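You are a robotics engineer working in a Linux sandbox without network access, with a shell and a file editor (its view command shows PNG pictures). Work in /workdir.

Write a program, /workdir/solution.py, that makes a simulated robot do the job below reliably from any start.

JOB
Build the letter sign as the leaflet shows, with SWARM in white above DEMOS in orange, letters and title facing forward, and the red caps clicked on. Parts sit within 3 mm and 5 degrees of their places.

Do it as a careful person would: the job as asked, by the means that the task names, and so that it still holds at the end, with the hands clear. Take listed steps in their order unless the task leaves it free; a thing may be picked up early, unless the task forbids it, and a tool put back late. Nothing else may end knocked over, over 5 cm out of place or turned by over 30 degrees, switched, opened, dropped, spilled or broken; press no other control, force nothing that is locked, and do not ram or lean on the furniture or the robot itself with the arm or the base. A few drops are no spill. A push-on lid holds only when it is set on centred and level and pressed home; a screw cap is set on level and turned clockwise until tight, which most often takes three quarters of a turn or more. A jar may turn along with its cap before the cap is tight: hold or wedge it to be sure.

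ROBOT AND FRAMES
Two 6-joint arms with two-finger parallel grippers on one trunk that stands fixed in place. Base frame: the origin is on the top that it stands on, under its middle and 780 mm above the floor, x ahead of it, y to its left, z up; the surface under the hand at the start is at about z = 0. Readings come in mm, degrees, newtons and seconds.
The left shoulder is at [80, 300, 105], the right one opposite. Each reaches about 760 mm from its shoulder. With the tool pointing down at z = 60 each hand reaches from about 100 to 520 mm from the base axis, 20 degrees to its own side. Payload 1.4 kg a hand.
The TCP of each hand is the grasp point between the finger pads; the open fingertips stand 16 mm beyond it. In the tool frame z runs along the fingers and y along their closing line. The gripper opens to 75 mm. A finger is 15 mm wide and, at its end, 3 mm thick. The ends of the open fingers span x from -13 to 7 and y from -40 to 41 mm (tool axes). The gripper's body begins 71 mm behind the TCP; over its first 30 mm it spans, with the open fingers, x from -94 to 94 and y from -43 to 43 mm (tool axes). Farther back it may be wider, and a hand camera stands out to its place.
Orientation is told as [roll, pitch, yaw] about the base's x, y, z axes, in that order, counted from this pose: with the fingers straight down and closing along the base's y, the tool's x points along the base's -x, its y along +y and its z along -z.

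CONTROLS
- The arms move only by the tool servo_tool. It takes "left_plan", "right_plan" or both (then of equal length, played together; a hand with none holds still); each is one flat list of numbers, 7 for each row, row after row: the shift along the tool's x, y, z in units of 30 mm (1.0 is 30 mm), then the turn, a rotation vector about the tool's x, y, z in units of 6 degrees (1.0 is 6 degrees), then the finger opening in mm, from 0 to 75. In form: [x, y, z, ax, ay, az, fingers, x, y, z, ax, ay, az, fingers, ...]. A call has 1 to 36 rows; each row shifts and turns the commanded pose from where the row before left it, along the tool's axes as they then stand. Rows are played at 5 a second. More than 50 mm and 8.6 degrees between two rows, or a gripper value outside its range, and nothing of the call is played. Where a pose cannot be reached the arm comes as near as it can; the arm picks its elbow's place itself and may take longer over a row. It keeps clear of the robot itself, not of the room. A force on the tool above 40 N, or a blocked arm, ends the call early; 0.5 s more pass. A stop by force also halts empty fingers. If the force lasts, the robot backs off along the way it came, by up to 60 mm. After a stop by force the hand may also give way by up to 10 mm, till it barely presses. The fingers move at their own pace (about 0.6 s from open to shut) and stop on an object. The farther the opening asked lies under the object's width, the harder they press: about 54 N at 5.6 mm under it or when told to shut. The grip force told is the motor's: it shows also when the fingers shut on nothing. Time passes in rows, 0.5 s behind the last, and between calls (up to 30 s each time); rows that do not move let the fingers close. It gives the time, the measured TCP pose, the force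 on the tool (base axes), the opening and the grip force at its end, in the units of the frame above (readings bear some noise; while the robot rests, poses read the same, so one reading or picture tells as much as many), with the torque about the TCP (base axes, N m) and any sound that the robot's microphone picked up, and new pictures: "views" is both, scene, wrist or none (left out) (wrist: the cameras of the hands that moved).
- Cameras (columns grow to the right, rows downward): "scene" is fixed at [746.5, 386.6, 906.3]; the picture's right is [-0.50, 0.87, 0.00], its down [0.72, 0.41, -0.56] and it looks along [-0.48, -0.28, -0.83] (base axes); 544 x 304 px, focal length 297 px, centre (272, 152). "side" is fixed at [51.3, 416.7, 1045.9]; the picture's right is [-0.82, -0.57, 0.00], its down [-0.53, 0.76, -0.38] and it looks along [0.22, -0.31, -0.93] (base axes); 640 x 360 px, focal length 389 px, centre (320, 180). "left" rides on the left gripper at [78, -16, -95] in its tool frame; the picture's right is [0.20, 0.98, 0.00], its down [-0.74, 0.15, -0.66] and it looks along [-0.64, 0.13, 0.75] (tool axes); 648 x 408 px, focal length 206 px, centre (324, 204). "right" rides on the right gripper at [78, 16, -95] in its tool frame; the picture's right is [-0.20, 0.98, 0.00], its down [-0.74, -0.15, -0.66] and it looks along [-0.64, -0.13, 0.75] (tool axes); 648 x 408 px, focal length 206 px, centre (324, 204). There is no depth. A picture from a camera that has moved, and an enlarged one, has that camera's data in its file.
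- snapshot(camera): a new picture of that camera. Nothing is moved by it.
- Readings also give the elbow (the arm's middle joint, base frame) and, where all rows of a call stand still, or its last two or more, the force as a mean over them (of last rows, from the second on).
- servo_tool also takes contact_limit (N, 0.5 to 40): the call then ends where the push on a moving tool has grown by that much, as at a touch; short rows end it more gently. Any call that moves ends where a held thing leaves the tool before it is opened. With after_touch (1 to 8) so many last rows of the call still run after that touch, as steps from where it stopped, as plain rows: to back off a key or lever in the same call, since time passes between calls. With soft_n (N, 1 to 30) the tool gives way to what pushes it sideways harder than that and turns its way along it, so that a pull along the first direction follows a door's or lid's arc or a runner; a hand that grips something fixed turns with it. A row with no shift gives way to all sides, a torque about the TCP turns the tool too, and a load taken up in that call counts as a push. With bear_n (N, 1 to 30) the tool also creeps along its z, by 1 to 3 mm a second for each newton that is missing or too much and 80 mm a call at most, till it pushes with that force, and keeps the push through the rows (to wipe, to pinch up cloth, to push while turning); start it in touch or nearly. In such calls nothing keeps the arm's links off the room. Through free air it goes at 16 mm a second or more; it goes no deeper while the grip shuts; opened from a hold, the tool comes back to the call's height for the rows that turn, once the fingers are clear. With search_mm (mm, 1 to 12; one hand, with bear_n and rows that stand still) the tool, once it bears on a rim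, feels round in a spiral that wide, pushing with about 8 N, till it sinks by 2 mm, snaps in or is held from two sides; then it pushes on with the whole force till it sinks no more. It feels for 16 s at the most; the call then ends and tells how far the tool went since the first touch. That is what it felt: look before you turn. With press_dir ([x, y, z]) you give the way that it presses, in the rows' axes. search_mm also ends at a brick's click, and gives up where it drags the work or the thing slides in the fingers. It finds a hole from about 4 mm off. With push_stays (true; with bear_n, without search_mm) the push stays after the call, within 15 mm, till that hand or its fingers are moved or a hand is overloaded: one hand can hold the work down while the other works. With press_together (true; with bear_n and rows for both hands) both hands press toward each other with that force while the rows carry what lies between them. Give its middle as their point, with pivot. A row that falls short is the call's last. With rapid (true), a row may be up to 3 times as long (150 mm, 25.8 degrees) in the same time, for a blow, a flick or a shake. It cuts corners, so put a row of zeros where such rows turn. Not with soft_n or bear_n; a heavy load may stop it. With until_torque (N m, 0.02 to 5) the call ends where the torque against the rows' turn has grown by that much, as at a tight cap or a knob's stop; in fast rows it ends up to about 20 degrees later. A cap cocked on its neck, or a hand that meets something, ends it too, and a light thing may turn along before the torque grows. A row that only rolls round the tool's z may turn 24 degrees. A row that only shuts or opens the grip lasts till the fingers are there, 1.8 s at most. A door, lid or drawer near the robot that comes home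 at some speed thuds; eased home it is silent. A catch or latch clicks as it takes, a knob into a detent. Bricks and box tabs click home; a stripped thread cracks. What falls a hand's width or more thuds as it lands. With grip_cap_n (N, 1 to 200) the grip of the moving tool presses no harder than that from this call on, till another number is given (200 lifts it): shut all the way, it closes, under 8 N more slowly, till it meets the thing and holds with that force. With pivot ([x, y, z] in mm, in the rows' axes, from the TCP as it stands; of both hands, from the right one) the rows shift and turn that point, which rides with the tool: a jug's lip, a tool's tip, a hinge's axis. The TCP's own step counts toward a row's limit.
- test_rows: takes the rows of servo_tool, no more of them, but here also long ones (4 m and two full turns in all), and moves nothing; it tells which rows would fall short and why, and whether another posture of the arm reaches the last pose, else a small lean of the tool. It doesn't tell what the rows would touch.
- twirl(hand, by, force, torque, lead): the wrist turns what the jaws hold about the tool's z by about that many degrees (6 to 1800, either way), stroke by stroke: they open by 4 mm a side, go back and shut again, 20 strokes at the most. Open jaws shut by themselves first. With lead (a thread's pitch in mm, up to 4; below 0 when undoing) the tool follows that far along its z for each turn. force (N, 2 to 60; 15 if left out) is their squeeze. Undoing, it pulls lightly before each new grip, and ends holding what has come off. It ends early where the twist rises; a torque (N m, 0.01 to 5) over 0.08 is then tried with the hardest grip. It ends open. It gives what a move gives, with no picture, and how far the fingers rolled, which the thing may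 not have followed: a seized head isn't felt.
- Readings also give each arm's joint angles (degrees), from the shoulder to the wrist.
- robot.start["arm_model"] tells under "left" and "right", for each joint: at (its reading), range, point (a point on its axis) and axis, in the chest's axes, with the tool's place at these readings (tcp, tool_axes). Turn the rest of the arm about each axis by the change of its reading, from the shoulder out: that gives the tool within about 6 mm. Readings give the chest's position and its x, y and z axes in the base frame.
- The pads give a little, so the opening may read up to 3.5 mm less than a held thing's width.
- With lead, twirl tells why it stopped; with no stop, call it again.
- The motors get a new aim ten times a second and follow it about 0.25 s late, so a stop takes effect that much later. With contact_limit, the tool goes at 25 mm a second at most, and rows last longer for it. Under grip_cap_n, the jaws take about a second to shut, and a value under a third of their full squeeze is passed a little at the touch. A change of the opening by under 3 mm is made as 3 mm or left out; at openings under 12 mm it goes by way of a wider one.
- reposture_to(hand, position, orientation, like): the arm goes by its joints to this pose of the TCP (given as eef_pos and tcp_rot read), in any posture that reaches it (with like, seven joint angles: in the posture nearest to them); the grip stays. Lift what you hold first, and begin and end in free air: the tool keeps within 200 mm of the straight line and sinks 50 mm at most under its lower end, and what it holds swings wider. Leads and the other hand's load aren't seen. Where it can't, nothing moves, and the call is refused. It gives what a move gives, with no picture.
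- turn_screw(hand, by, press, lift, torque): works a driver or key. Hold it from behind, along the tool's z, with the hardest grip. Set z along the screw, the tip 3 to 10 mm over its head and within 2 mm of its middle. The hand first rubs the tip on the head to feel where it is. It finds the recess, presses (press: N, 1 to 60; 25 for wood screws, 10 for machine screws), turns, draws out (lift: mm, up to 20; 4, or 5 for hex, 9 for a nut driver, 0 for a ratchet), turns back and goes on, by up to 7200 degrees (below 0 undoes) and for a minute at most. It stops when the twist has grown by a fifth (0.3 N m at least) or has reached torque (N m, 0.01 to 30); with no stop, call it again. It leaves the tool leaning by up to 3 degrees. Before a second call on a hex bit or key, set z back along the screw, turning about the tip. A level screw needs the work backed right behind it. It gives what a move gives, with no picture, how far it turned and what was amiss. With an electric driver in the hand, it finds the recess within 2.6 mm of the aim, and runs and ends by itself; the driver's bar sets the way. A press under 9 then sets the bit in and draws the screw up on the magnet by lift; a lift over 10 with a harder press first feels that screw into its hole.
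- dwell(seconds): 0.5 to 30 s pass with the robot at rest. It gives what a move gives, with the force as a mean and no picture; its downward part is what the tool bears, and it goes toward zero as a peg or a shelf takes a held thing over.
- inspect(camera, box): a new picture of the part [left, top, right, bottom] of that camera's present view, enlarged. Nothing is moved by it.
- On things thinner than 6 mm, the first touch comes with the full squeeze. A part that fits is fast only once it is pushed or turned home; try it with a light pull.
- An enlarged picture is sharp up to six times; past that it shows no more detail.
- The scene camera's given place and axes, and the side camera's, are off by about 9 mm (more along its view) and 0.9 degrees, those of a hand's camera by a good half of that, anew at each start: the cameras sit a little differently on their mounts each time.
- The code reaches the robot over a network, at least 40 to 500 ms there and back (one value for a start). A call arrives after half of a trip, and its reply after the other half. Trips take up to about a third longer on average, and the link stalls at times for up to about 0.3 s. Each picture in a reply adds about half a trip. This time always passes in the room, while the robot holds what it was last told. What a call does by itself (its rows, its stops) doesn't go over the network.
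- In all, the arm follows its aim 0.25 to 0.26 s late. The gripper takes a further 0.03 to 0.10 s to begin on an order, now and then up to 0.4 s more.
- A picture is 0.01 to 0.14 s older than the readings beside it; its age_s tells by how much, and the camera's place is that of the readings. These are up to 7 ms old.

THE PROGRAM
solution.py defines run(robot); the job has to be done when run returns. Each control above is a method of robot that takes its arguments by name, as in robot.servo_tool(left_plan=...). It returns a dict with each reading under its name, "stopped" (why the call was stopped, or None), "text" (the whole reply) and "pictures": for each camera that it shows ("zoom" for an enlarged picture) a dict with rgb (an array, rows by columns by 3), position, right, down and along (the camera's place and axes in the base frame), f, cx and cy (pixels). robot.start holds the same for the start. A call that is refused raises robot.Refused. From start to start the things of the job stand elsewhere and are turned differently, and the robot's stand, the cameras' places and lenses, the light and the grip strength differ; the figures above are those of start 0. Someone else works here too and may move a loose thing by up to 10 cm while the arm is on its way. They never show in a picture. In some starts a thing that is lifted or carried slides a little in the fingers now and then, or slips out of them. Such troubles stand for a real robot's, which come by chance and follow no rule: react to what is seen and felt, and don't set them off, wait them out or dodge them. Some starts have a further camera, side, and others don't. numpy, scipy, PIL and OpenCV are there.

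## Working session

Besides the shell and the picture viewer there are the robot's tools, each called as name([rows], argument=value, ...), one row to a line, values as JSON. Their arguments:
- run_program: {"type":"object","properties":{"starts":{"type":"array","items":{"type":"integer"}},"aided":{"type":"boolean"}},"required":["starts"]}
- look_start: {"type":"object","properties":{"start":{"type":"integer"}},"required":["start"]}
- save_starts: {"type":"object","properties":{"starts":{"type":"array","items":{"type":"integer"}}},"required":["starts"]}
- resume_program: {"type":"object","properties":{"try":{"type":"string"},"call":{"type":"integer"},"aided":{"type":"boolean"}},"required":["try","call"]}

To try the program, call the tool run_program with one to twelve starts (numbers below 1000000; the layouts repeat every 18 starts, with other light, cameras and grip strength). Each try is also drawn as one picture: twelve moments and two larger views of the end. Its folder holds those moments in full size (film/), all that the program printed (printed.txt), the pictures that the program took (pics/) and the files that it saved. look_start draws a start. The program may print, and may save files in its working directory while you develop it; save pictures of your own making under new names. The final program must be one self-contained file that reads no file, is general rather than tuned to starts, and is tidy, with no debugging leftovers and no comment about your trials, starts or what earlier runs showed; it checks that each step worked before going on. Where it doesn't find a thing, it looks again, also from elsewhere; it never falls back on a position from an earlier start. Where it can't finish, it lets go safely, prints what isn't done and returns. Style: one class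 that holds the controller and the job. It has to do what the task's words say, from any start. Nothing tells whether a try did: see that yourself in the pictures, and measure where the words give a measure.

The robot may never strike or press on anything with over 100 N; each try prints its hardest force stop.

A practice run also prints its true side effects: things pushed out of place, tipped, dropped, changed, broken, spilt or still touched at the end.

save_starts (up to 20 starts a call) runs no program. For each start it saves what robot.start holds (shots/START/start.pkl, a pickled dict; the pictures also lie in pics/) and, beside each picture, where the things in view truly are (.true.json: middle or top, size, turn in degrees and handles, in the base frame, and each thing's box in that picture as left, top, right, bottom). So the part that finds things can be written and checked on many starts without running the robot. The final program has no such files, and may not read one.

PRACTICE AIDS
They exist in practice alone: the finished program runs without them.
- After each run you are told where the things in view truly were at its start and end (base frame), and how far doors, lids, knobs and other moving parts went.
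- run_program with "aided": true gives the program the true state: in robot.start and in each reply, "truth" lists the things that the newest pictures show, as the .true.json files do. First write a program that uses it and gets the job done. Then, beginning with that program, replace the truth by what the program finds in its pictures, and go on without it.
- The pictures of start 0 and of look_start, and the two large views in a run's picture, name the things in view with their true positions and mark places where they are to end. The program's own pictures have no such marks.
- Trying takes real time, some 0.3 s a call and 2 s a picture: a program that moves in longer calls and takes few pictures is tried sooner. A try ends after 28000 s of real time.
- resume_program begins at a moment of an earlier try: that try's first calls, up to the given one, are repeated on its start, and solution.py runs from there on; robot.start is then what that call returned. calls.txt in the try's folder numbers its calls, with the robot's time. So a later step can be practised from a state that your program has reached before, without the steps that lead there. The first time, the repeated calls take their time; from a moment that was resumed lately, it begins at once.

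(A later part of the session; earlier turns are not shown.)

```bash
cd /workdir/runs/015_start3; wc -l log.txt; grep -c CREEP log.txt; grep -v -e travel -e CREEP log.txt | head -90 | cut -c1-170
```

```text
517 log.txt
153
[0 0s]  REJOIN 
[1 1s]  REJOIN 
[40 57s] IDENT rail@[400  82  14] yaw90 tilt0 -> rail@[400  82  14] yaw90 tilt0 [1, 2, 3] rail 299/0.65 rail 79/0.47 rail 66/0.45
[40 57s] IDENT rail@[469  82  14] yaw90 tilt0 -> rail@[469  82  14] yaw90 tilt0 [1, 2, 3] rail 225/0.59 rail 60/0.45 rail 44/0.44
[40 57s] IDENT base@[287  82  28] yaw-90 tilt0 -> base@[287  82  28] yaw-90 tilt0 [1, 2, 3] base 315/0.66 base -83/0.33
[40 57s] FOUND 21 missing [] cpu 22
[112 143s] IDENT oM@[223 402  33] yaw43 tilt1 -> oM@[223 402  33] yaw43 tilt0 [20, 36, 64] oM 196/0.73 oM 194/0.72 oO -63/0.29
[112 143s] IDENT oD@[323 327  33] yaw-90 tilt0 -> oD@[323 327  33] yaw-90 tilt0 [21, 52] oD 94/0.63 oD -15/0.36 oE -22/0.34
[112 143s] IDENT cap@[382 462  15] yaw5 tilt0 -> cap@[381 462  15] yaw4 tilt0 [22, 53, 59] cap 31/0.62 cap 29/0.60 cap -4/0.30
[112 143s] IDENT cap@[473 297  15] yaw3 tilt0 -> cap@[472 297  15] yaw-1 tilt0 [37, 60] cap 26/0.65 cap 26/0.65 cap 6/0.31
[112 143s] IDENT cap@[448 383  15] yaw-5 tilt0 -> cap@[447 383  15] yaw-6 tilt0 [23, 38, 61] cap 53/0.74 cap 49/0.71 cap 8/0.37
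[112 143s] IDENT wW@[323 412  33] yaw90 tilt0 -> wW@[323 412  33] yaw89 tilt0 [24, 54] wW 122/0.68 wW 118/0.67 wA -28/0.33
[112 143s] IDENT wR@[258 327  33] yaw-90 tilt0 -> wR@[258 327  33] yaw-90 tilt0 [25, 55, 65] wR 135/0.62 wR -31/0.35 wA -47/0.32
[112 143s] IDENT wM@[388 412  33] yaw90 tilt0 -> wM@[389 412  33] yaw90 tilt0 [26, 56, 74] wM 169/0.68 wM 165/0.61 wR -40/0.27
[112 143s] IDENT wA@[ 345 -219   33] yaw46 tilt0 -> wA@[ 345 -221   33] yaw-134 tilt0 [29, 47, 67] wA 50/0.48 wA 50/0.48 wR -106/0.21
[112 143s] IDENT title@[ 219 -132   22] yaw25 tilt2 -> DROPPED [42, 68, 72] title -0/0.22 title -35/0.20
[112 143s] IDENT riser@[ 463 -170   55] yaw-0 tilt0 -> riser@[ 463 -170   55] yaw-1 tilt0 [30, 69] riser 52/0.54
[112 143s] IDENT oE@[ 257 -254   33] yaw-90 tilt0 -> oE@[ 256 -255   33] yaw-90 tilt0 [31, 48, 70] oE 36/0.46 oE -50/0.32 oD -58/0.30
[112 143s] IDENT oS@[388 327  33] yaw-90 tilt0 -> oS@[388 327  33] yaw-90 tilt0 [27, 39, 57] oS 104/0.57 oS 39/0.46 oD -9/0.39
[112 143s] IDENT oO@[ 407 -247   33] yaw83 tilt0 -> oO@[ 407 -247   33] yaw83 tilt0 [32, 43] oO 45/0.50 oO 43/0.51 oD -10/0.36
[112 143s] IDENT cap@[427 332  15] yaw-4 tilt0 -> cap@[427 332  15] yaw-5 tilt0 [40, 62, 75] cap 29/0.68 cap 28/0.70 cap 5/0.43
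[112 143s] IDENT wS@[ 259 -194   33] yaw-170 tilt0 -> wS@[ 259 -195   33] yaw-170 tilt0 [33, 44, 49] wS 44/0.43 wS 2/0.34 wR -55/0.25
[112 143s] IDENT riser@[ 463 -245   55] yaw0 tilt0 -> riser@[ 463 -245   55] yaw-0 tilt0 [34, 45, 50] riser 102/0.57
[112 143s] SEAT 1 title cpu 28
[146 206s] IDENT title@[ 219 -133   21] yaw25 tilt0 -> title@[ 219 -133   21] yaw26 tilt0 [89, 91, 93] title 39/0.40 title 27/0.37
[146 206s] GRASP title title@[ 219 -133   21] yaw26 tilt0 left cost 1.6 w14 lean 0 at [ 0.  0. 30.]
[149 214s]  see#94 f206 title 0.69 d [-0.   3.7  0.7  4.9 -0.7 -0.2] tool [-0.8 -0.6  1.2 -0.  -0.2 -0.2] rail44 board34 base67 wA65 riser64 oE63 oO51 wS50 riser54
[150 214s]  see#95 f526 title 0.64 d [ 0.1  0.2 -0.2  0.4  0.1 -0.2] tool [-0.  -0.1  0.2  0.  -0.  -0. ] board35 base46 wS65
[150 214s]  miss 3.46
[151 216s]  glide [ 1.2  2.4 -7.5] err [-1.  -2.6  2.2] [0.7 0.4 0.4] lead [-0.17  0.89 -0.56  0.8   0.61 -0.11] F [-1.3, 2.3, -0.3]
[152 216s]  see#96 f516 title 0.63 d [ 1.1  4.1 -1.9  4.9 -0.4 -0.5] tool [-0.3 -1.2  0.2  0.1  0.  -0.1] board54 base59 wS58
[152 216s]  miss 3.78
[152 216s] PRINT title: the pose is out of reach
[152 216s] GRASP title title@[ 219 -128   18] yaw25 tilt10 right cost 2.6 w58 lean 10 at [ 0.  0. 32.]
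[155 225s]  see#97 f206 title 0.80 d [ -1.5  -6.2   5.2 -11.2   1.8  -0. ] tool [ 0.9 -0.6  0.5 -0.3  0.  -0. ] rail79 board86 base59 riser51 oE42 wS46
[156 225s]  see#98 f445 title 0.87 d [ 0.1  0.  -0.1  0.3 -0.3  0.1] tool [-0.1 -0.   0.3 -0.1  0.  -0. ] board74 base77 wS58
[156 225s]  miss 1.70
[157 228s]  glide [-1.5  4.5  0.7] err [-0.2  0.5  0. ] [ 0.6  0.1 -0.1] lead [ 0.28  0.27 -0.3   0.32 -0.65 -0.46] F [-0.5, -1.0, 0.9]
[158 228s]  see#99 f437 title 0.90 d [ 0.1 -0.2  0.2 -0.2  0.1  0. ] tool [ 0.1 -0.2  0.2 -0.1  0.1  0. ] board59 base79 oE47 wS53
[158 228s]  miss 0.80
[159 230s]  glide [  0.5  -0.8 -22.8] err [-0.6 -0.2 -0.8] [ 0.5 -0.2  0.3] lead [ 0.12  0.36  0.6  -0.75 -0.59 -0.05] F [-1.6, -0.7, -0.3]
[161 232s]  fingers 0 -> 57.1 55.2
[162 234s]  glide [ 0.  0. 12.] err [ 0.2 -0.6  0.4] [-0.1  0.   0.1] lead [-0.13 -0.46 -0.66  0.56 -0.1   0.27] F [-0.1, 1.9, -0.6]
[162 234s] PLACE title [236.  82.  12.] tilt 0 lean 0
[165 243s]  see#100 f206 title 0.60 d [-0.2 -0.1 -0.6  0.4 -0.  -0.2] tool [ 0.4  0.3  0.7 -0.1  0.   0. ] base61 oM25 wR21
[166 243s]  see#101 f401 title 0.64 d [ 0.   0.   0.1 -0.1 -0.1 -0.1] tool [-0.  0.  0. -0.  0.  0.] base69
[167 244s]  glide [ 1.   2.1 -2.6] err [ 1.  -0.8 -1.6] [-0.2  0.   0.2] lead [-0.15  0.52  0.41 -0.46  0.51  0.56] F [0.9, -0.7, 0.4]
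[168 244s]  see#102 f401 title 0.66 d [ 0.  0.  0. -0. -0. -0.] tool [0. 0. 0. 0. 0. 0.] base3
[169 246s]  glide [-1.   0.8 -1.4] err [-1.3  0.5 -1.1] [-0.1 -0.3 -0.5] lead [ 0.2  -0.8   0.36 -0.47  0.24  0.15] F [0.2, 1.5, -0.1]
[170 246s]  see#103 f396 title 0.66 d [ 0.   0.   0.  -0.  -0.1 -0. ] tool [ 0. -0.  0. -0. -0. -0.] base68
[171 247s]  glide [ 1.3 -0.5 -1.3] err [1.7 0.1 1.1] [0.  0.  0.2] lead [-0.05 -0.89  0.75 -0.73 -0.45 -0.36] F [0.3, 1.7, 0.0]
[172 247s]  see#104 f397 title 0.65 d [ 0.   0.   0.  -0.1 -0.   0. ] tool [ 0.  0.  0.  0.  0. -0.] base6
[172 247s]  miss 1.79
[173 249s]  glide [-1.7 -0.1 -2.7] err [-0.4 -0.7 -1. ] [-0.2  0.   0.1] lead [ 0.22 -0.94  0.59 -0.7  -0.36 -0.25] F [0.2, 0.3, 0.5]
[174 249s]  see#105 f393 title 0.57 d [ 0. -0. -0. -0. -0.  0.] tool [-0.1 -0.  -0.   0.   0.  -0. ] base64
[174 249s]  miss 0.89
[175 250s]  glide [0.5 0.6 0. ] err [ 1.1 -1.3 -0.9] [ 0.  -0.   0.2] lead [-0.06 -0.82  0.18 -0.42  0.36  0.33] F [0.2, 1.2, -0.9]
[176 250s]  see#106 f394 title 0.60 d [ 0. -0.  0. -0. -0.  0.] tool [ 0.  0.  0.  0.  0. -0.] base5
[176 250s]  miss 1.72
[177 251s]  glide [-1.1  1.2  3.9] err [-0.3 -0.4  0.6] [-0.2  0.1 -0.1] lead [ 0.2  -0.83 -0.42  0.25 -0.32  0.3 ] F [-1.1, -1.0, -1.4]
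[178 251s]  see#107 f396 title 0.65 d [-0.  0.  0.  0. -0.  0.] tool [ 0. -0.  0.  0.  0. -0.] base59
[178 251s]  miss 0.49
[179 254s]  glide [  0.2   0.3 -18.1] err [-0.6 -0.2  0.5] [-0.2 -0.1 -0.1] lead [ 0.17  0.57  0.76 -0.93  0.34 -0.35] F [0.2, 0.8, 3.6]
[179 254s]  height -0.90
[182 257s]  fingers 64 -> 64.0 0.1
[183 258s]  glide [ 0.2 -0.1 27. ] err [ 1.2 -0.5 -1.8] [-0.3 -0.1  0.1] lead [-0.07 -1.06 -0.37  0.4  -0.03  0.2 ] F [0.6, 0.4, -0.1]
[184 258s]  see#108 f443 title 0.59 d [ 1.2  1.3 -0.3 -0.1  0.1 -0.1] tool [-0.5 -0.4 -0.2  0.  -0.  -0. ] base17
[184 258s] VERIFY title [ 0.5  0.7 -0.  -0.1  0.1 -0.1] ok
[184 258s] SEAT 2 left riser cpu 34
[184 258s] GRASP left riser riser@[ 463 -169   55] yaw-0 tilt0 right cost 5.0 w24 lean 0 at [ 0.  0. 65.]
[187 268s]  see#109 f206 riser 0.61 d [ 0.6 -2.5 -0.4 -0.5  0.2  0. ] tool [ 1.2 -0.4 -0.4 -0.3  0.1  0. ] rail36 rail3 board67 base25 wA63 oE51 oO36 wS29 riser47
[188 268s]  see#110 f465 riser 0.70 d [-0.1 -0.4 -0.8 -0.1  0.1  0.1] tool [ 0.2 -0.2 -0.3 -0.1  0.1 -0.1] wA59 oE70 oO66 riser62
[188 268s]  miss 1.25
[189 270s]  glide [-0.1 -1.2 -6.7] err [ 0.7  0.2 -1.6] [ 0.4 -0.1 -0.2] lead [-0.16  0.14  1.07 -0.84 -0.44  0.14] F [-1.4, 0.8, 1.0]
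[190 270s]  see#111 f448 riser 0.71 d [ 0.  -0.5 -0.5 -0.1  0.   0. ] tool [ 0.4 -0.2 -0.3 -0.1  0.   0. ] board71 wA55 oE71 oO56 riser66
[190 270s]  miss 0.83
[191 272s]  glide [ -0.6  -0.9 -29.9] err [ 0.3 -1.  -1.2] [ 0.3 -0.1  0.1] lead [-0.07 -0.88  1.1  -0.93 -0.46 -0.26] F [1.1, 0.8, 0.3]
[192 273s]  glide [-0.3  1.   1.2] err [-0.5  0.9 -3.1] [-0.  -0.1 -0.1] lead [ 0.09 -0.9   0.37 -0.23 -0.36 -0.23] F [2.0, -0.2, 0.7]
[194 276s]  fingers 0 -> 23.1 54.8
[195 277s]  glide [ 0.  0. 16.] err [ 0.5 -0.4 -0.8] [ 0.2 -0.   0.1] lead [ 0.17 -1.01 -0.43  0.41 -0.16 -0.02] F [0.2, 0.0, -1.3]
[195 277s] PLACE stage [125. -70.   0.] tilt 0 lean 0
[197 283s]  see#112 f206 riser 0.57 d [-0.4  0.5  0.3 -0.3  0.2  0. ] tool [-0.  -0.5 -0.1  0.  -0.1  0.2] board61 base49 oD72 wR46 oE52 wS43 title29
[198 283s]  see#113 f367 riser 0.62 d [ 0.1  0.  -0.   0.  -0.1 -0. ] tool [-0.  -0.1 -0.  -0.   0.  -0. ] board52 base46 oE66 wS50 title27
[199 285s]  glide [-0.6 -1.6 -8.8] err [ 0.2 -1.  -2. ] [0.2 0.4 0.2] lead [-0.01  0.36  0.66 -0.67  0.55  0.24] F [-0.2, -0.1, 0.3]
[200 286s]  glide [-0.2  1.  -3. ] err [-0.3 -1.3  1.1] [0.3 0.2 0. ] lead [ 0.33  0.43  0.81 -1.21 -0.33 -0.34] F [0.6, -0.1, 3.7]
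[203 289s]  fingers 34 -> 34.0 0.1
[204 291s]  glide [ 0.4  0.2 39. ] err [ 1.7 -1.7  0.9] [0.1 0.1 0.1] lead [ 0.31 -0.53 -0.5   0.23 -0.08 -0.12] F [0.5, -0.4, -0.1]
[204 291s] GRASP left riser riser@[125 -72  49] yaw105 tilt0 left cost 0.0 w24 lean 0 at [ 0.  0. 65.]
[207 300s]  see#114 f206 riser 0.63 d [ 0.2  2.5  0.2  0.1 -0.1 -0.3] tool [-0.7  0.3 -0.1  0.1 -0.2 -0.1] rail26 board34 base65 oM47 wR46 wA55 oE64 oO54 wS53 riser47
[208 300s]  see#115 f529 riser 0.65 d [ 0.1 -0.3 -0.4 -0.1 -0.  -0.1] tool [-0.1  0.1 -0.1 -0.   0.   0. ] board40 base81
```

```bash
cd /workdir; ls; ls src dev runs; wc -l src/*.py; cat src/build.sh; cat dev/mk.sh
```

```text
dev
pics
runs
shots
solution.py
src
src_old
start0
v
dev:
a1.py
a2.py
a3.py
c1.pkl
c1.py
c1.txt
c2.pkl
c2.py
c3.py
c4.py
c5.py
common.py
dbg.py
e1.py
e2.py
e3.py
e4.py
e5.py
e6.py
e7.py
ed.py
f1.py
f2.py
f3.py
f4.pkl
f4.py
g1.py
hooks.py
kin0.py
l1.py
ld.py
lib0.py
mk.sh
mont.py
off.py
par.sh
plot.py
s1.pkl
s1.py
s2.pkl
s2.py
s3.py
s4.py
shapes0.py
shapes1.py
sol.py
t1.py
t10.py
t11.py
t12.py
t2.py
t3.py
t4.py
t5.py
t6.py
t7.py
t8.py
t9.py
v1.py
vis0.py

runs:
002_start1
003_start3
004_start10
004_start3
005_start13
005_start14
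005_start2
006_start3
006_start7
007_start3
007_start7
008_start3
008_start7
009_start0
009_start1
009_start2
009_start3
009_start4
009_start5
009_start6
009_start7
009_start8
010_start10
010_start11
010_start12
010_start13
010_start14
010_start15
010_start16
010_start17
010_start9
011_start1
012_start1
013_start3
013_start7
014_start3
015_start3

src:
build.sh
p1_geometry.py
p2_shapes.py
p3_vision.py
p4_search.py
p5_state.py
p6_find.py
p7_motion.py
p8_plan.py
p9_job.py
  239 src/p1_geometry.py
  216 src/p2_shapes.py
  187 src/p3_vision.py
  142 src/p4_search.py
  189 src/p5_state.py
  269 src/p6_find.py
  159 src/p7_motion.py
  120 src/p8_plan.py
  196 src/p9_job.py
 1717 total
#!/bin/bash
cd /workdir/src; cat p[0-9]*.py > /workdir/dev/sol.py
#!/bin/bash
# usage: mk.sh LAST [RESUME]
/workdir/src/build.sh; cd /workdir
(echo 'import os;os.environ["OMP_NUM_THREADS"]=os.environ["OPENBLAS_NUM_THREADS"]="1"'; cat dev/sol.py dev/hooks.py; echo "LAST=${1:-99};RESUME='$2';SAVE=True") > solution.py; cp solution.py dev/dbg.py; python3 -m pyflakes dev/sol.py 2>/dev/null; python3 -c "import solution"
```

```bash
cd /workdir; cat src/p1*.py src/p2*.py
```

```text
"""Builds the letter sign with two arms, guided by the cameras on their hands.

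The hands first survey the table. The parts are recognised by their outlines, and the same pictures
calibrate the arms. Then the parts are moved in the leaflet's order. Each is measured before the grip,
in the hand and over its seat, and checked once it is let go.

Lengths are in mm, joint angles in degrees, poses are 4 x 4 matrices, and a twist is a small shift and
a small turn (radians) along a frame's own axes. A part's frame has its origin in the middle of its
underside, x in the reading direction, y to the back and z up.
"""
import itertools
from types import SimpleNamespace

import cv2
import numpy as np
from scipy.linalg import block_diag
from scipy.spatial.transform import Rotation

# Records are equal only to themselves, so they can be looked up in lists.
Record = type("Record", (SimpleNamespace,), {"__eq__": object.__eq__, "__ne__": object.__ne__, "__hash__": object.__hash__})
SIDES = ("left", "right")
BOARD_TOP = 6.0
DEGREE = np.pi / 180
UP = np.array([0, 0, 1.0])


# ---------------------------------------------------------------- poses

def shift(x=0.0, y=0.0, z=0.0):
    pose = np.eye(4)
    pose[:3, 3] = x, y, z
    return pose


def turn(axis, degrees):
    """A turn about x (0), y (1) or z (2); an array of angles gives an array of poses."""
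    angle = np.radians(degrees)
    pose = np.zeros(np.shape(angle) + (4, 4))
    a, b = (axis + 1) % 3, (axis + 2) % 3
    pose[..., axis, axis] = pose[..., 3, 3] = 1
    pose[..., a, a] = pose[..., b, b] = np.cos(angle)
    pose[..., b, a] = np.sin(angle)
    pose[..., a, b] = -pose[..., b, a]
    return pose


def inverse(pose):
    back = np.array(pose)
    back[..., :3, :3] = np.swapaxes(pose[..., :3, :3], -1, -2)
    back[..., :3, 3:] = -back[..., :3, :3] @ pose[..., :3, 3:]
    return back


def carry(pose, points):
    """Points of a frame as seen from outside it."""
    return np.asarray(points, float) @ np.swapaxes(pose[..., :3, :3], -1, -2) + (
        pose[:3, 3] if pose.ndim == 2 else pose[..., None, :3, 3])


def from_twist(twist):
    pose = shift(*twist[:3])
    pose[:3, :3] = cv2.Rodrigues(np.array(twist[3:], float))[0]
    return pose


def to_twist(pose):
    return np.r_[pose[:3, 3], Rotation.from_matrix(pose[:3, :3]).as_rotvec()]


def adjoint(pose):
    """Turns a twist of the frame at this pose into a twist of the outer frame."""
    x, y, z = pose[:3, 3]
    out = np.zeros((6, 6))
    out[:3, :3] = out[3:, 3:] = pose[:3, :3]
    out[:3, 3:] = np.array([[0, -z, y], [z, 0, -x], [-y, x, 0]]) @ pose[:3, :3]
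    return out


def spread(pose, across, height, tilt, yaw):
    """The covariance of a frame's twist, from doubts told along the room's axes (mm and degrees)."""
    into = np.kron(np.eye(2), pose[:3, :3].T)
    return into @ doubts([across, across, height], [tilt, tilt, yaw]) @ into.T


def between(start, end, count):
    """Poses on the straight way to end, without start."""
    twist = to_twist(inverse(start) @ end)
    return np.array([start @ from_twist(twist * (i + 1) / count) for i in range(count)])


def doubts(mm, degrees):
    """The covariance of a frame's twist, from doubts told along its own axes."""
    return np.diag(np.r_[np.broadcast_to(mm, 3), np.broadcast_to(degrees, 3) * DEGREE] ** 2)


def lattice(*axes):
    return np.stack(np.meshgrid(*axes, indexing="ij"), -1).reshape(-1, len(axes))


def unit(vectors):
    return vectors / (np.linalg.norm(vectors, axis=-1, keepdims=True) + 1e-9)


def ramp(value, low, high):
    return np.clip((value - low) / (high - low), 0, 1)


def yaw_of(pose):
    return np.degrees(np.arctan2(pose[1, 0], pose[0, 0]))


def tilt_of(pose):
    return np.degrees(np.arccos(np.clip(pose[..., 2, 2], -1, 1)))


# ---------------------------------------------------------------- the arms

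DOWN = np.diag([-1.0, 1, -1, 1])
SHOULDER = {"left": np.array([60.0, 300, 105]), "right": np.array([60.0, -300, 105])}
JOINT_SIGN = {"left": np.array([-1, 1, 1, 1, 1, 1]), "right": np.array([1, 1, 1, 1, -1, -1])}
JOINT_AXES = (2, 1, 1, 1, 0, 2)
LINKS = (shift(20), shift(z=264), shift(245, 0, 60), shift(z=-74), shift(), shift(-44, 0, -166.3) @ DOWN)
LOWEST = np.array([-148.0, -88, -88, -178, -88, -118])
HIGHEST = np.array([148.0, 118, 85, -2, 88, 118])
# How far friction keeps each joint behind its command (degrees), and its stiffness (N mm a degree).
FRICTION = np.array([0.3, 0.75, 0.6, 0.6, 0.48, 0.34])
STIFFNESS = np.array([80, 80, 80, 10, 10, 10]) * 1000 * DEGREE


def joint_frames(side, joints):
    """The frames of the six joints and of the tool."""
    joints = np.asarray(joints, float)
    frame, frames = shift(*SHOULDER[side]), []
    for i, (axis, link) in enumerate(zip(JOINT_AXES, LINKS)):
        frames.append(frame @ turn(axis, joints[..., i]))
        frame = frames[-1] @ link
    return frames + [frame]


def forward(side, joints):
    return joint_frames(side, joints)[-1]


def backward(side, tool):
    """The elbow-up joint angles for tool poses; NaN where they are out of reach."""
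    wrist = tool[..., :3, 3] + tool[..., :3, :3] @ [-44, 0, -166.3] - SHOULDER[side]
    swing = np.degrees(np.arctan2(wrist[..., 1], wrist[..., 0]))
    hand = turn(2, -swing) @ tool @ DOWN
    pitch = np.arctan2(hand[..., 0, 2], hand[..., 2, 2])
    out = np.hypot(wrist[..., 0], wrist[..., 1]) - 20 + 74 * np.sin(pitch)
    up = wrist[..., 2] + 74 * np.cos(pitch)
    upper, fore = 264, np.hypot(245, 60)
    cosine = (out ** 2 + up ** 2 - upper ** 2 - fore ** 2) / (2 * upper * fore)
    bend = np.arccos(np.where(abs(cosine) < 1, cosine, np.nan))
    lift = np.arctan2(out, up) - np.arctan2(fore * np.sin(bend), upper + fore * np.cos(bend))
    elbow = bend - np.arctan2(245, 60)
    roll = -np.arcsin(np.clip(hand[..., 1, 2], -1, 1))
    twirl = np.arctan2(hand[..., 1, 0], hand[..., 1, 1])
    return np.degrees(np.stack([swing * DEGREE, lift, elbow, pitch - lift - elbow, roll, twirl], -1))


def joint_room(joints):
    """Degrees left to the nearest limit; a nearly stretched elbow counts as one."""
    room = np.minimum(joints - LOWEST, HIGHEST - joints).min(-1)
    return np.nan_to_num(np.minimum(room, joints[..., 2] + 62), nan=-90)


def tool_jacobian(side, joints):
    """The tool's twist for one radian of each joint."""
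    frames = joint_frames(side, joints)
    back = inverse(frames[-1])
    return np.stack([adjoint(back @ frame)[:, 3 + axis] for frame, axis in zip(frames, JOINT_AXES)], 1)


def parked(side):
    return np.array([8.0 if side == "left" else -8.0, -22, 5, -22, 0, 0])


def row_share(start, end, mm, degrees):
    """How many rows of this size the way between two poses takes."""
    twist = to_twist(inverse(start) @ end)
    return max(np.linalg.norm(twist[:3]) / mm, np.linalg.norm(twist[3:]) / DEGREE / degrees)


def read_tool(reply, side):
    pose = shift(*reply[side + "_eef_pos"])
    pose[:3, :3] = Rotation.from_euler("xyz", reply[side + "_tcp_rot"], degrees=True).as_matrix()
    return pose @ DOWN


def read_joints(reply, side):
    """The joint angles; the two rounded readings of them are averaged."""
    told = np.array(reply[side + "_joint angles"])[[0, 1, 3, 4, 5, 6]] - [0, 0, 90, 90, 90, 0]
    told = told * JOINT_SIGN[side]
    solved = backward(side, read_tool(reply, side))
    return (told + solved) / 2 if np.abs(told - solved).max() < 0.5 else told


# ---------------------------------------------------------------- the hands

# A finger's cross-sections: z, x from, x to and thickness. y counts outward from the pad.
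FINGER = np.array([(16.2, -6.5, 5.2, 2.7), (-12.3, -30, 6.2, 6.8), (-38, -51, 6.4, 17.2), (-52, -94, 6.4, 24.7),
                   (-66, -94, 6.4, 24.7)])
WIDE_OPEN = 75


def hand_skin():
    """Points on a shut hand, and the way that each goes for a millimetre of opening."""
    finger = []
    for z in (16.2, 11, 5, -3, -12.3, -20, -29, -38, -45, -52, -66):
        far, near, thick = (np.interp(-z, -FINGER[:, 0], column) for column in FINGER.T[1:])
        finger += [(x, thick, z) for x in np.linspace(far, near, int((near - far) / 13) + 2)] + [(far, 0, z), (near, 0, z)]
    body = [lattice(np.linspace(-94, 12, 7), [-43, -14, 14, 43], [-60]), lattice([-94, -41, 12], [-43, 0, 43], [-95]),
            lattice([40, 66, 93], [-29, 0, 29], [-82, -110]), lattice([-84, -44, -4], [-40, 0, 40], [-150, -200])]
    points = np.vstack([finger, np.array(finger) * [1, -1, 1], *body])
    moves = np.zeros_like(points)
    moves[:2 * len(finger), 1] = np.repeat([0.5, -0.5], len(finger))
    return points, moves


SKIN, SKIN_MOVES = hand_skin()
FAR = 30.0


def skin_at(opening):
    return SKIN + SKIN_MOVES * np.asarray(opening)[..., None, None]


def clearances(clouds, boxes):
    """The distance, up to FAR, of each cloud of points from each box, given as (pose, half its size)."""
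    points = clouds.reshape(-1, 3).astype("f4")
    x, y, z = points.T.copy()
    least = np.full((len(boxes), len(clouds)), FAR)
    for row, (pose, half) in zip(least, boxes):
        middle, reach = pose[:3, 3].tolist(), (abs(pose[:3, :3]) @ half + FAR).tolist()
        near = np.flatnonzero((z < middle[2] + reach[2]) & (abs(x - middle[0]) < reach[0]) & (abs(y - middle[1]) < reach[1]))
        gaps = abs((points[near] - middle) @ pose[:3, :3]).T - np.reshape(half, (3, 1))
        np.minimum.at(row, near // clouds.shape[1], np.linalg.norm(gaps.clip(0), axis=0) + gaps.max(0).clip(None, 0))
    return least.T

# ---------------------------------------------------------------- the parts

GRAIN = 0.4
CHANCE = np.random.default_rng(0)
ON_EDGE = turn(0, 90)[:3, :3]


def rectangle(width, depth, x=0.0, y=0.0):
    return np.array([[-width, -depth], [width, -depth], [width, depth], [-width, depth]]) / 2 + [x, y]


def circle(diameter, x=0.0, y=0.0):
    angle = np.arange(24) * np.pi / 12
    return np.c_[np.cos(angle), np.sin(angle)] * diameter / 2 + [x, y]


def mirrored(half):
    return half + [(-x, y) for x, y in half[::-1] if x]


def prism_edges(outline, low, high, outward):
    """Points on a prism's edges: place, direction, and the normals of the two faces that meet there."""
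    sides = np.c_[np.roll(outline, -1, 0) - outline, np.zeros(len(outline))]
    along, up = unit(sides), np.array([0, 0, 1.0])
    normals = np.cross(along, up) * outward * np.sign(np.cross(np.c_[outline, sides[:, 2]], sides)[:, 2].sum())
    rims, corners = [], []
    for i, corner in enumerate(outline):
        length = np.linalg.norm(sides[i])
        count = max(1, round(length / (2 + length / 60)))
        for part, level in itertools.product((np.arange(count) + 0.5) / count, (low, high)):
            rims.append([np.r_[corner, level] + part * sides[i], along[i], normals[i], up])
        count = max(1, round((high - low) / 2))
        for part in (np.arange(count) + 0.5) / count:
            corners.append([np.r_[corner, low + part * (high - low)], up, normals[i], normals[i - 1]])
    return np.array(rims), np.array(corners)


def solid(filled, cut=(), axes=np.eye(3)):
    """A shape from prisms (outline, low, high) along the last of the axes: its edges and its bulk."""
    prisms = [(np.array(outline, float), low, high, i < len(filled))
              for i, (outline, low, high) in enumerate([*filled, *cut])]
    ends = np.vstack([np.c_[outline, np.full(len(outline), level)] for outline, *levels, _ in prisms for level in levels])
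    box = np.array([ends.min(0), ends.max(0)])
    size = np.ceil((box[1] - box[0] + 4) / GRAIN).astype(int)[1::-1]
    floor, roof = np.full(size, 1e3, "f4"), np.full(size, -1e3, "f4")
    for outline, low, high, fills in prisms:
        corners = np.round(((outline - box[0, :2] + 2) / GRAIN - 0.5) * 16).astype("i4")
        area = cv2.fillPoly(np.zeros(size, "u1"), [corners], 1, shift=4) > 0
        if fills:
            floor[area], roof[area] = np.minimum(floor[area], low), np.maximum(roof[area], high)
        else:
            from_above, from_below = area & (high >= roof), area & (low <= floor)
            roof[from_above], floor[from_below] = low, high
    shape = Record(axes=axes, box=box, floor=cv2.dilate(floor, None) + 0.3, roof=cv2.erode(roof, None) - 0.3)
    rims, corners = map(np.concatenate, zip(*[prism_edges(*prism[:3], 1 if prism[3] else -1) for prism in prisms]))
    (above, above_out), (below, below_out) = [
        [inside(shape, rims[:, 0] + [0, 0, up] + out * rims[:, 2]) for out in (-1.2, 1.2)] for up in (1, -1)]
    roofed, floored = above & above_out, below & below_out
    rims[roofed | (above & ~below), 3] *= -1
    edges = np.concatenate([rims, corners])
    keep = ~inside(shape, edges[:, 0]) & ~np.r_[roofed & floored, np.zeros(len(corners), bool)]
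    shape.hollow = np.r_[roofed | floored, np.zeros(len(corners), bool)][keep]
    shape.points, shape.tangents, *shape.normals = np.swapaxes(edges[keep] @ axes.T, 0, 1)
    shape.round = (shape.normals[0] * shape.normals[1]).sum(1) > 0.85
    bulk = lattice(*[np.linspace(low + 2, high - 2, round((high - low) / 5) + 1) for low, high in box.T])
    deep = np.all([inside(shape, bulk + off) for off in lattice([-1, 1], [-1, 1], [0])], 0)
    shape.core = CHANCE.permutation(bulk[deep]) @ axes.T
    shape.middle = axes @ box.mean(0)
    shape.size = abs(axes @ (box[1] - box[0]))
    shape.radius = np.linalg.norm(shape.size) / 2
    spans = [np.array([[*outline.min(0), low], [*outline.max(0), high]]) for outline, low, high, fills in prisms if fills]
    shape.boxes = [(shift(*axes @ span.mean(0)), abs(axes @ (span[1] - span[0])) / 2) for span in spans]
    shape.corners = shape.middle + lattice(*[[-0.5, 0.5]] * 3) * shape.size
    shape.outlooks = np.full((9 ** 3, 40), -1)
    return shape


def inside(shape, points):
    """Whether points, told along the prisms' axes, lie in the shape's bulk."""
    cell = ((points[..., :2] - shape.box[0, :2] + 2) / GRAIN).astype(int)
    at = cell[..., 1].clip(0, shape.floor.shape[0] - 1), cell[..., 0].clip(0, shape.floor.shape[1] - 1)
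    return (points[..., 2] > shape.floor[at]) & (points[..., 2] < shape.roof[at])


def hides(shape, points, eye):
    """Whether the shape stands between the eye and each point (both in the shape's frame)."""
    points = points @ shape.axes
    rays = eye @ shape.axes - points + 1e-9
    walls = (shape.box[:, None] - points) / rays
    enter, leave = walls.min(0).max(1).clip(0), walls.max(0).min(1).clip(None, 1)
    hidden = leave > enter
    if not hidden.any():
        return hidden
    steps = enter[hidden, None] + (leave - enter)[hidden, None] * np.linspace(0.08, 1, 20) ** 1.6
    hidden[hidden] = inside(shape, points[hidden, None] + steps[..., None] * rays[hidden, None]).any(1)
    return hidden


def edges_toward(shape, eye):
    """The numbers of the edge points that show from a place in the shape's frame."""
    rays = unit(eye - shape.points)
    first, second = ((rays * normals).sum(1) for normals in shape.normals)
    lit = np.where(shape.hollow, np.minimum(first, second), np.maximum(first, second)) > 0.03
    chosen = np.flatnonzero(np.where(shape.round, first * second < 0, lit))
    return chosen[~hides(shape, shape.points[chosen], eye)]


GLYPHS = {
    "S": [[(-17.4, 24.3), (-6.1, 25.1), (-4.9, 21.9), (-1.3, 20.5), (4.2, 20.9), (6, 24), (3.6, 26.9), (-8, 30.7),
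           (-13.3, 33.6), (-16.3, 40.1), (-15.1, 45.7), (-9.8, 50.6), (-0.6, 52.2), (9, 50.9), (14.6, 46.3),
           (16.4, 40.6), (5.7, 39.9), (4.6, 42.8), (1.1, 44.3), (-4, 43.9), (-5.6, 41.6), (-4.1, 39.2), (8.3, 35),
           (15.4, 30), (17.6, 23.4), (15.6, 17.7), (9.2, 13.1), (0, 11.8), (-8.6, 12.8), (-15, 17.3)]],
    "W": [mirrored([(0, 36), (5.4, 12), (16.5, 12), (24.9, 52), (14.1, 52), (10.5, 30), (5.3, 52)])],
    "A": [mirrored([(6.7, 19), (9.1, 12), (20.9, 12), (6.7, 51.8)]), mirrored([(4.3, 28), (0, 42)])],
    "R": [[(-18.6, 52), (2, 52), (7.9, 51.6), (13, 49.2), (16.1, 45.1), (16.8, 40.3), (15.6, 36), (12.3, 32.2),
           (8.4, 30.5), (18.7, 12), (5, 12), (-4.1, 28.4), (-6.7, 28.4), (-6.7, 12), (-18.6, 12)],
          [(-6.7, 44.4), (0.6, 44.4), (3.5, 43.4), (5, 40.6), (4, 37.4), (0.6, 35.7), (-6.7, 35.7)]],
    "M": [mirrored([(0, 29.4), (5.3, 51.9), (20.7, 51.9), (20.7, 12), (10.7, 12), (10.7, 40.2), (4.2, 12)])],
    "D": [[(-18, 52), (-0.6, 52), (4.4, 51.5), (9.9, 49.4), (14.4, 45.3), (17.4, 39.3), (18.2, 32), (17.4, 24.8),
           (14.5, 19), (9.8, 14.9), (4.6, 12.6), (-1, 12), (-18, 12)],
          [(-6.3, 43.3), (-2.1, 43.3), (1.6, 42.3), (4.6, 39.2), (6.2, 32.2), (4.8, 25.6), (1.8, 22), (-2.1, 20.9),
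           (-6.3, 20.9)]],
    "E": [[(-16.4, 52), (15.7, 52), (15.7, 43.7), (-4.7, 43.7), (-4.7, 36.7), (13.7, 36.7), (13.7, 28.3),
           (-4.7, 28.3), (-4.7, 20.9), (16.4, 20.9), (16.4, 12), (-16.4, 12)]],
    "O": [mirrored([(0, 52.3), (6.8, 51.7), (12.2, 49.5), (16.6, 45.4), (19.4, 39.2), (20.1, 32.3), (19.4, 25.4),
                    (16.7, 19.2), (12.4, 15.1), (7, 12.6), (0, 11.9)]),
          mirrored([(0, 43.5), (3.6, 42.4), (6.8, 39), (8.2, 32.4), (6.9, 25.8), (3.8, 22), (0, 20.9)])],
}
PITCH, PIN_X = 58.0, 161.0
UPRIGHT = np.eye(4)[None]
HALF_TURNS = turn(2, [0, 180])
FLIPS = np.array([np.eye(4), turn(2, 180), turn(0, 180), turn(1, 180)])
FINGER_GAP, RELEASE_GAP = 5, 3


def grasps_of(shape, grips):
    """The tool's poses on a part, leaning all ways about the closing line. A grip: the axis that the fingers
    close along, the width there, the middle of the place to hold, how far the tips reach past it, its cost."""
    poses, facts = [], []
    for (axis, width, middle, reach, cost), flip in itertools.product(grips, (0, 180)):
        leans = turn(1, np.arange(-180, 180, 6)) @ shift(z=reach - FINGER[0, 0])
        poses += list(shift(*middle) @ turn(2, flip + 90 * (1 - axis)) @ DOWN @ leans)
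        facts += [(width, cost)] * len(leans)
    poses, (widths, costs) = np.reshape(poses, (-1, 4, 4)), np.reshape(facts, (-1, 2)).T
    free = clearances(carry(poses, skin_at(widths + 2 * FINGER_GAP)), shape.boxes).min(1) > 3 if grips else []
    return Record(poses=poses[free], widths=widths[free], costs=costs[free])


def kind(name, colour, shape, rests=UPRIGHT, alike=UPRIGHT, twins=UPRIGHT, grips=(), face=2, weight=0.1):
    """A kind of part. rests: how it can lie, the common ways first; alike: turns that leave it the same;
    twins: moves about its middle that leave it much alike; face: the axis along which one tells them apart."""
    settled = [np.eye(4)]
    for rest in rests[1:]:
        x, y, _ = carry(rest, shape.middle)
        settled.append(shift(-x, -y, -carry(rest, shape.points)[:, 2].min()) @ rest)
    return Record(name=name, colour=colour, shape=shape, rests=settled, alike=alike, face=face, weight=weight,
                  twins=shift(*shape.middle) @ twins @ shift(*-shape.middle), grasps=grasps_of(shape, grips))


def letter(glyph, colour):
    outer, *holes = GLYPHS[glyph]
    shape = solid([(rectangle(50, 10.5, 0, 6.75), -12, 12), (outer, -10.9, 10.9)],
                  [(hole, -12, 12) for hole in holes], ON_EDGE)
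    return kind(f"{colour} {glyph}", colour, shape, [np.eye(4), *turn(0, [-88.6, 88.6]), *turn(1, [98, -98])],
                HALF_TURNS if glyph in "AMOW" else UPRIGHT, FLIPS, face=1, weight=0.25,
                grips=[(1, 21.8, (0, 0, 42), 8, 0), (1, 21.8, (0, 0, 46), 8, 0.3), (0, 50, (0, 0, 8), 0.5, 1.5)])


BOARD = kind("board", "wood", solid([(rectangle(808, 277), 0, BOARD_TOP)]), alike=HALF_TURNS)
BASE = kind("base", "grey", solid(
    [(rectangle(360, 125), 0.5, 16)] + [(circle(8, x, -18), 16, 43) for x in (-PIN_X, PIN_X)],
    [(rectangle(25.2, 25.2, x, 38), 6, 16) for x in (-PIN_X, PIN_X)] + [(rectangle(59.2, 15.2, 0, -50.2), 6, 16)]),
    twins=HALF_TURNS)
RAIL = kind("rail", "blue", solid(
    [(rectangle(350, 38), 0.55, 15.75)],
    [(rectangle(51.2, 25.2, i * PITCH), 8, 16) for i in range(-2, 3)] + [(circle(9.2, x), 0, 16) for x in (-PIN_X, PIN_X)]),
    alike=HALF_TURNS, twins=np.array([shift(i * PITCH) for i in (0, -1, 1)]), weight=1.2,
    grips=[(1, 38, (x, 0, 10), 5.5, abs(x) / 25) for x in (0, -20, 20, -45, 45)] + [(1, 38, (0, 0, 10), 3, 0.5)])
TITLE = kind("title", "grey", solid([(rectangle(58, 14), 1, 28), (rectangle(54, 0.4, 0, -7), 13, 26)]),
             [np.eye(4), *turn(0, [-90, 90]), turn(1, 90)], twins=FLIPS, face=1,
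             grips=[(1, 14, (0, 0, 21), 7, 0), (0, 58, (0, 0, 18), 2, 1)])
RISER = kind("riser", "grey", solid([(rectangle(24, 24), 1.5, 72), (circle(8), 72, 97)]),
             turn(0, [0, 90]), turn(2, np.arange(0, 360, 90)), weight=0.4, grips=[(0, 24, (0, 0, 54), 5, 0)])
CAP = kind("cap", "red", solid([(circle(18), 0, 18.7)], [(circle(8.5), 0, 13)]),
           turn(0, [0, 90, 180]), turn(2, np.arange(0, 360, 15)), turn(0, [0, 180, 90, -90]),
           grips=[(0, 18, (0, 0, 10), 4.5, 0), (0, 18, (0, 0, 10), 2.5, 0.5)])
UPPER_WORD = [letter(glyph, "white") for glyph in "SWARM"]
LOWER_WORD = [letter(glyph, "orange") for glyph in "DEMOS"]
LETTERS = UPPER_WORD + LOWER_WORD
KIT = [BASE, TITLE, RISER, RISER, RAIL, RAIL, *[CAP] * 4, *LETTERS]


def sign_seats():
    """The places of the parts in the leaflet's order, each on the part of another seat. depth: how far the part
    goes in; releases: (height, forward tilt, cost) at which it may be let go where the hand lacks room."""
    seats = []

    def add(name, kind, on, place, depth, releases=(), pins=()):
        seats.append(Record(name=name, kind=kind, on=on, pose=shift(*place), depth=depth,
                            releases=[(0, 0, 0), *releases], pins=pins, part=None))
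        return seats[-1]

    ends = (("left", -PIN_X), ("right", PIN_X))
    base = add("base", BASE, None, (0, 0, 0), 0)
    add("title", TITLE, base, (0, -50.2, 6), 10)
    risers = [add(f"{end} riser", RISER, base, (x, 38, 6), 10) for end, x in ends]
    upper = add("upper rail", RAIL, base, (0, 38, 78), 26, pins=risers)
    lower = add("lower rail", RAIL, base, (0, -18, 16), 28, [(17, 4, 1), (21, 5, 1.5)])
    for riser, (end, x) in zip(risers, ends):
        add(f"lower {end} cap", CAP, base, (x, -18, 32), 12)
        add(f"upper {end} cap", CAP, riser, (0, 0, 88), 10)
    for word, rail in ((UPPER_WORD, upper), (LOWER_WORD, lower)):
        for i, kind in enumerate(word):
            add(kind.name, kind, rail, ((i - 2) * PITCH, 0, 8), 8, [(2, 3, 0.7)])
    return seats
```

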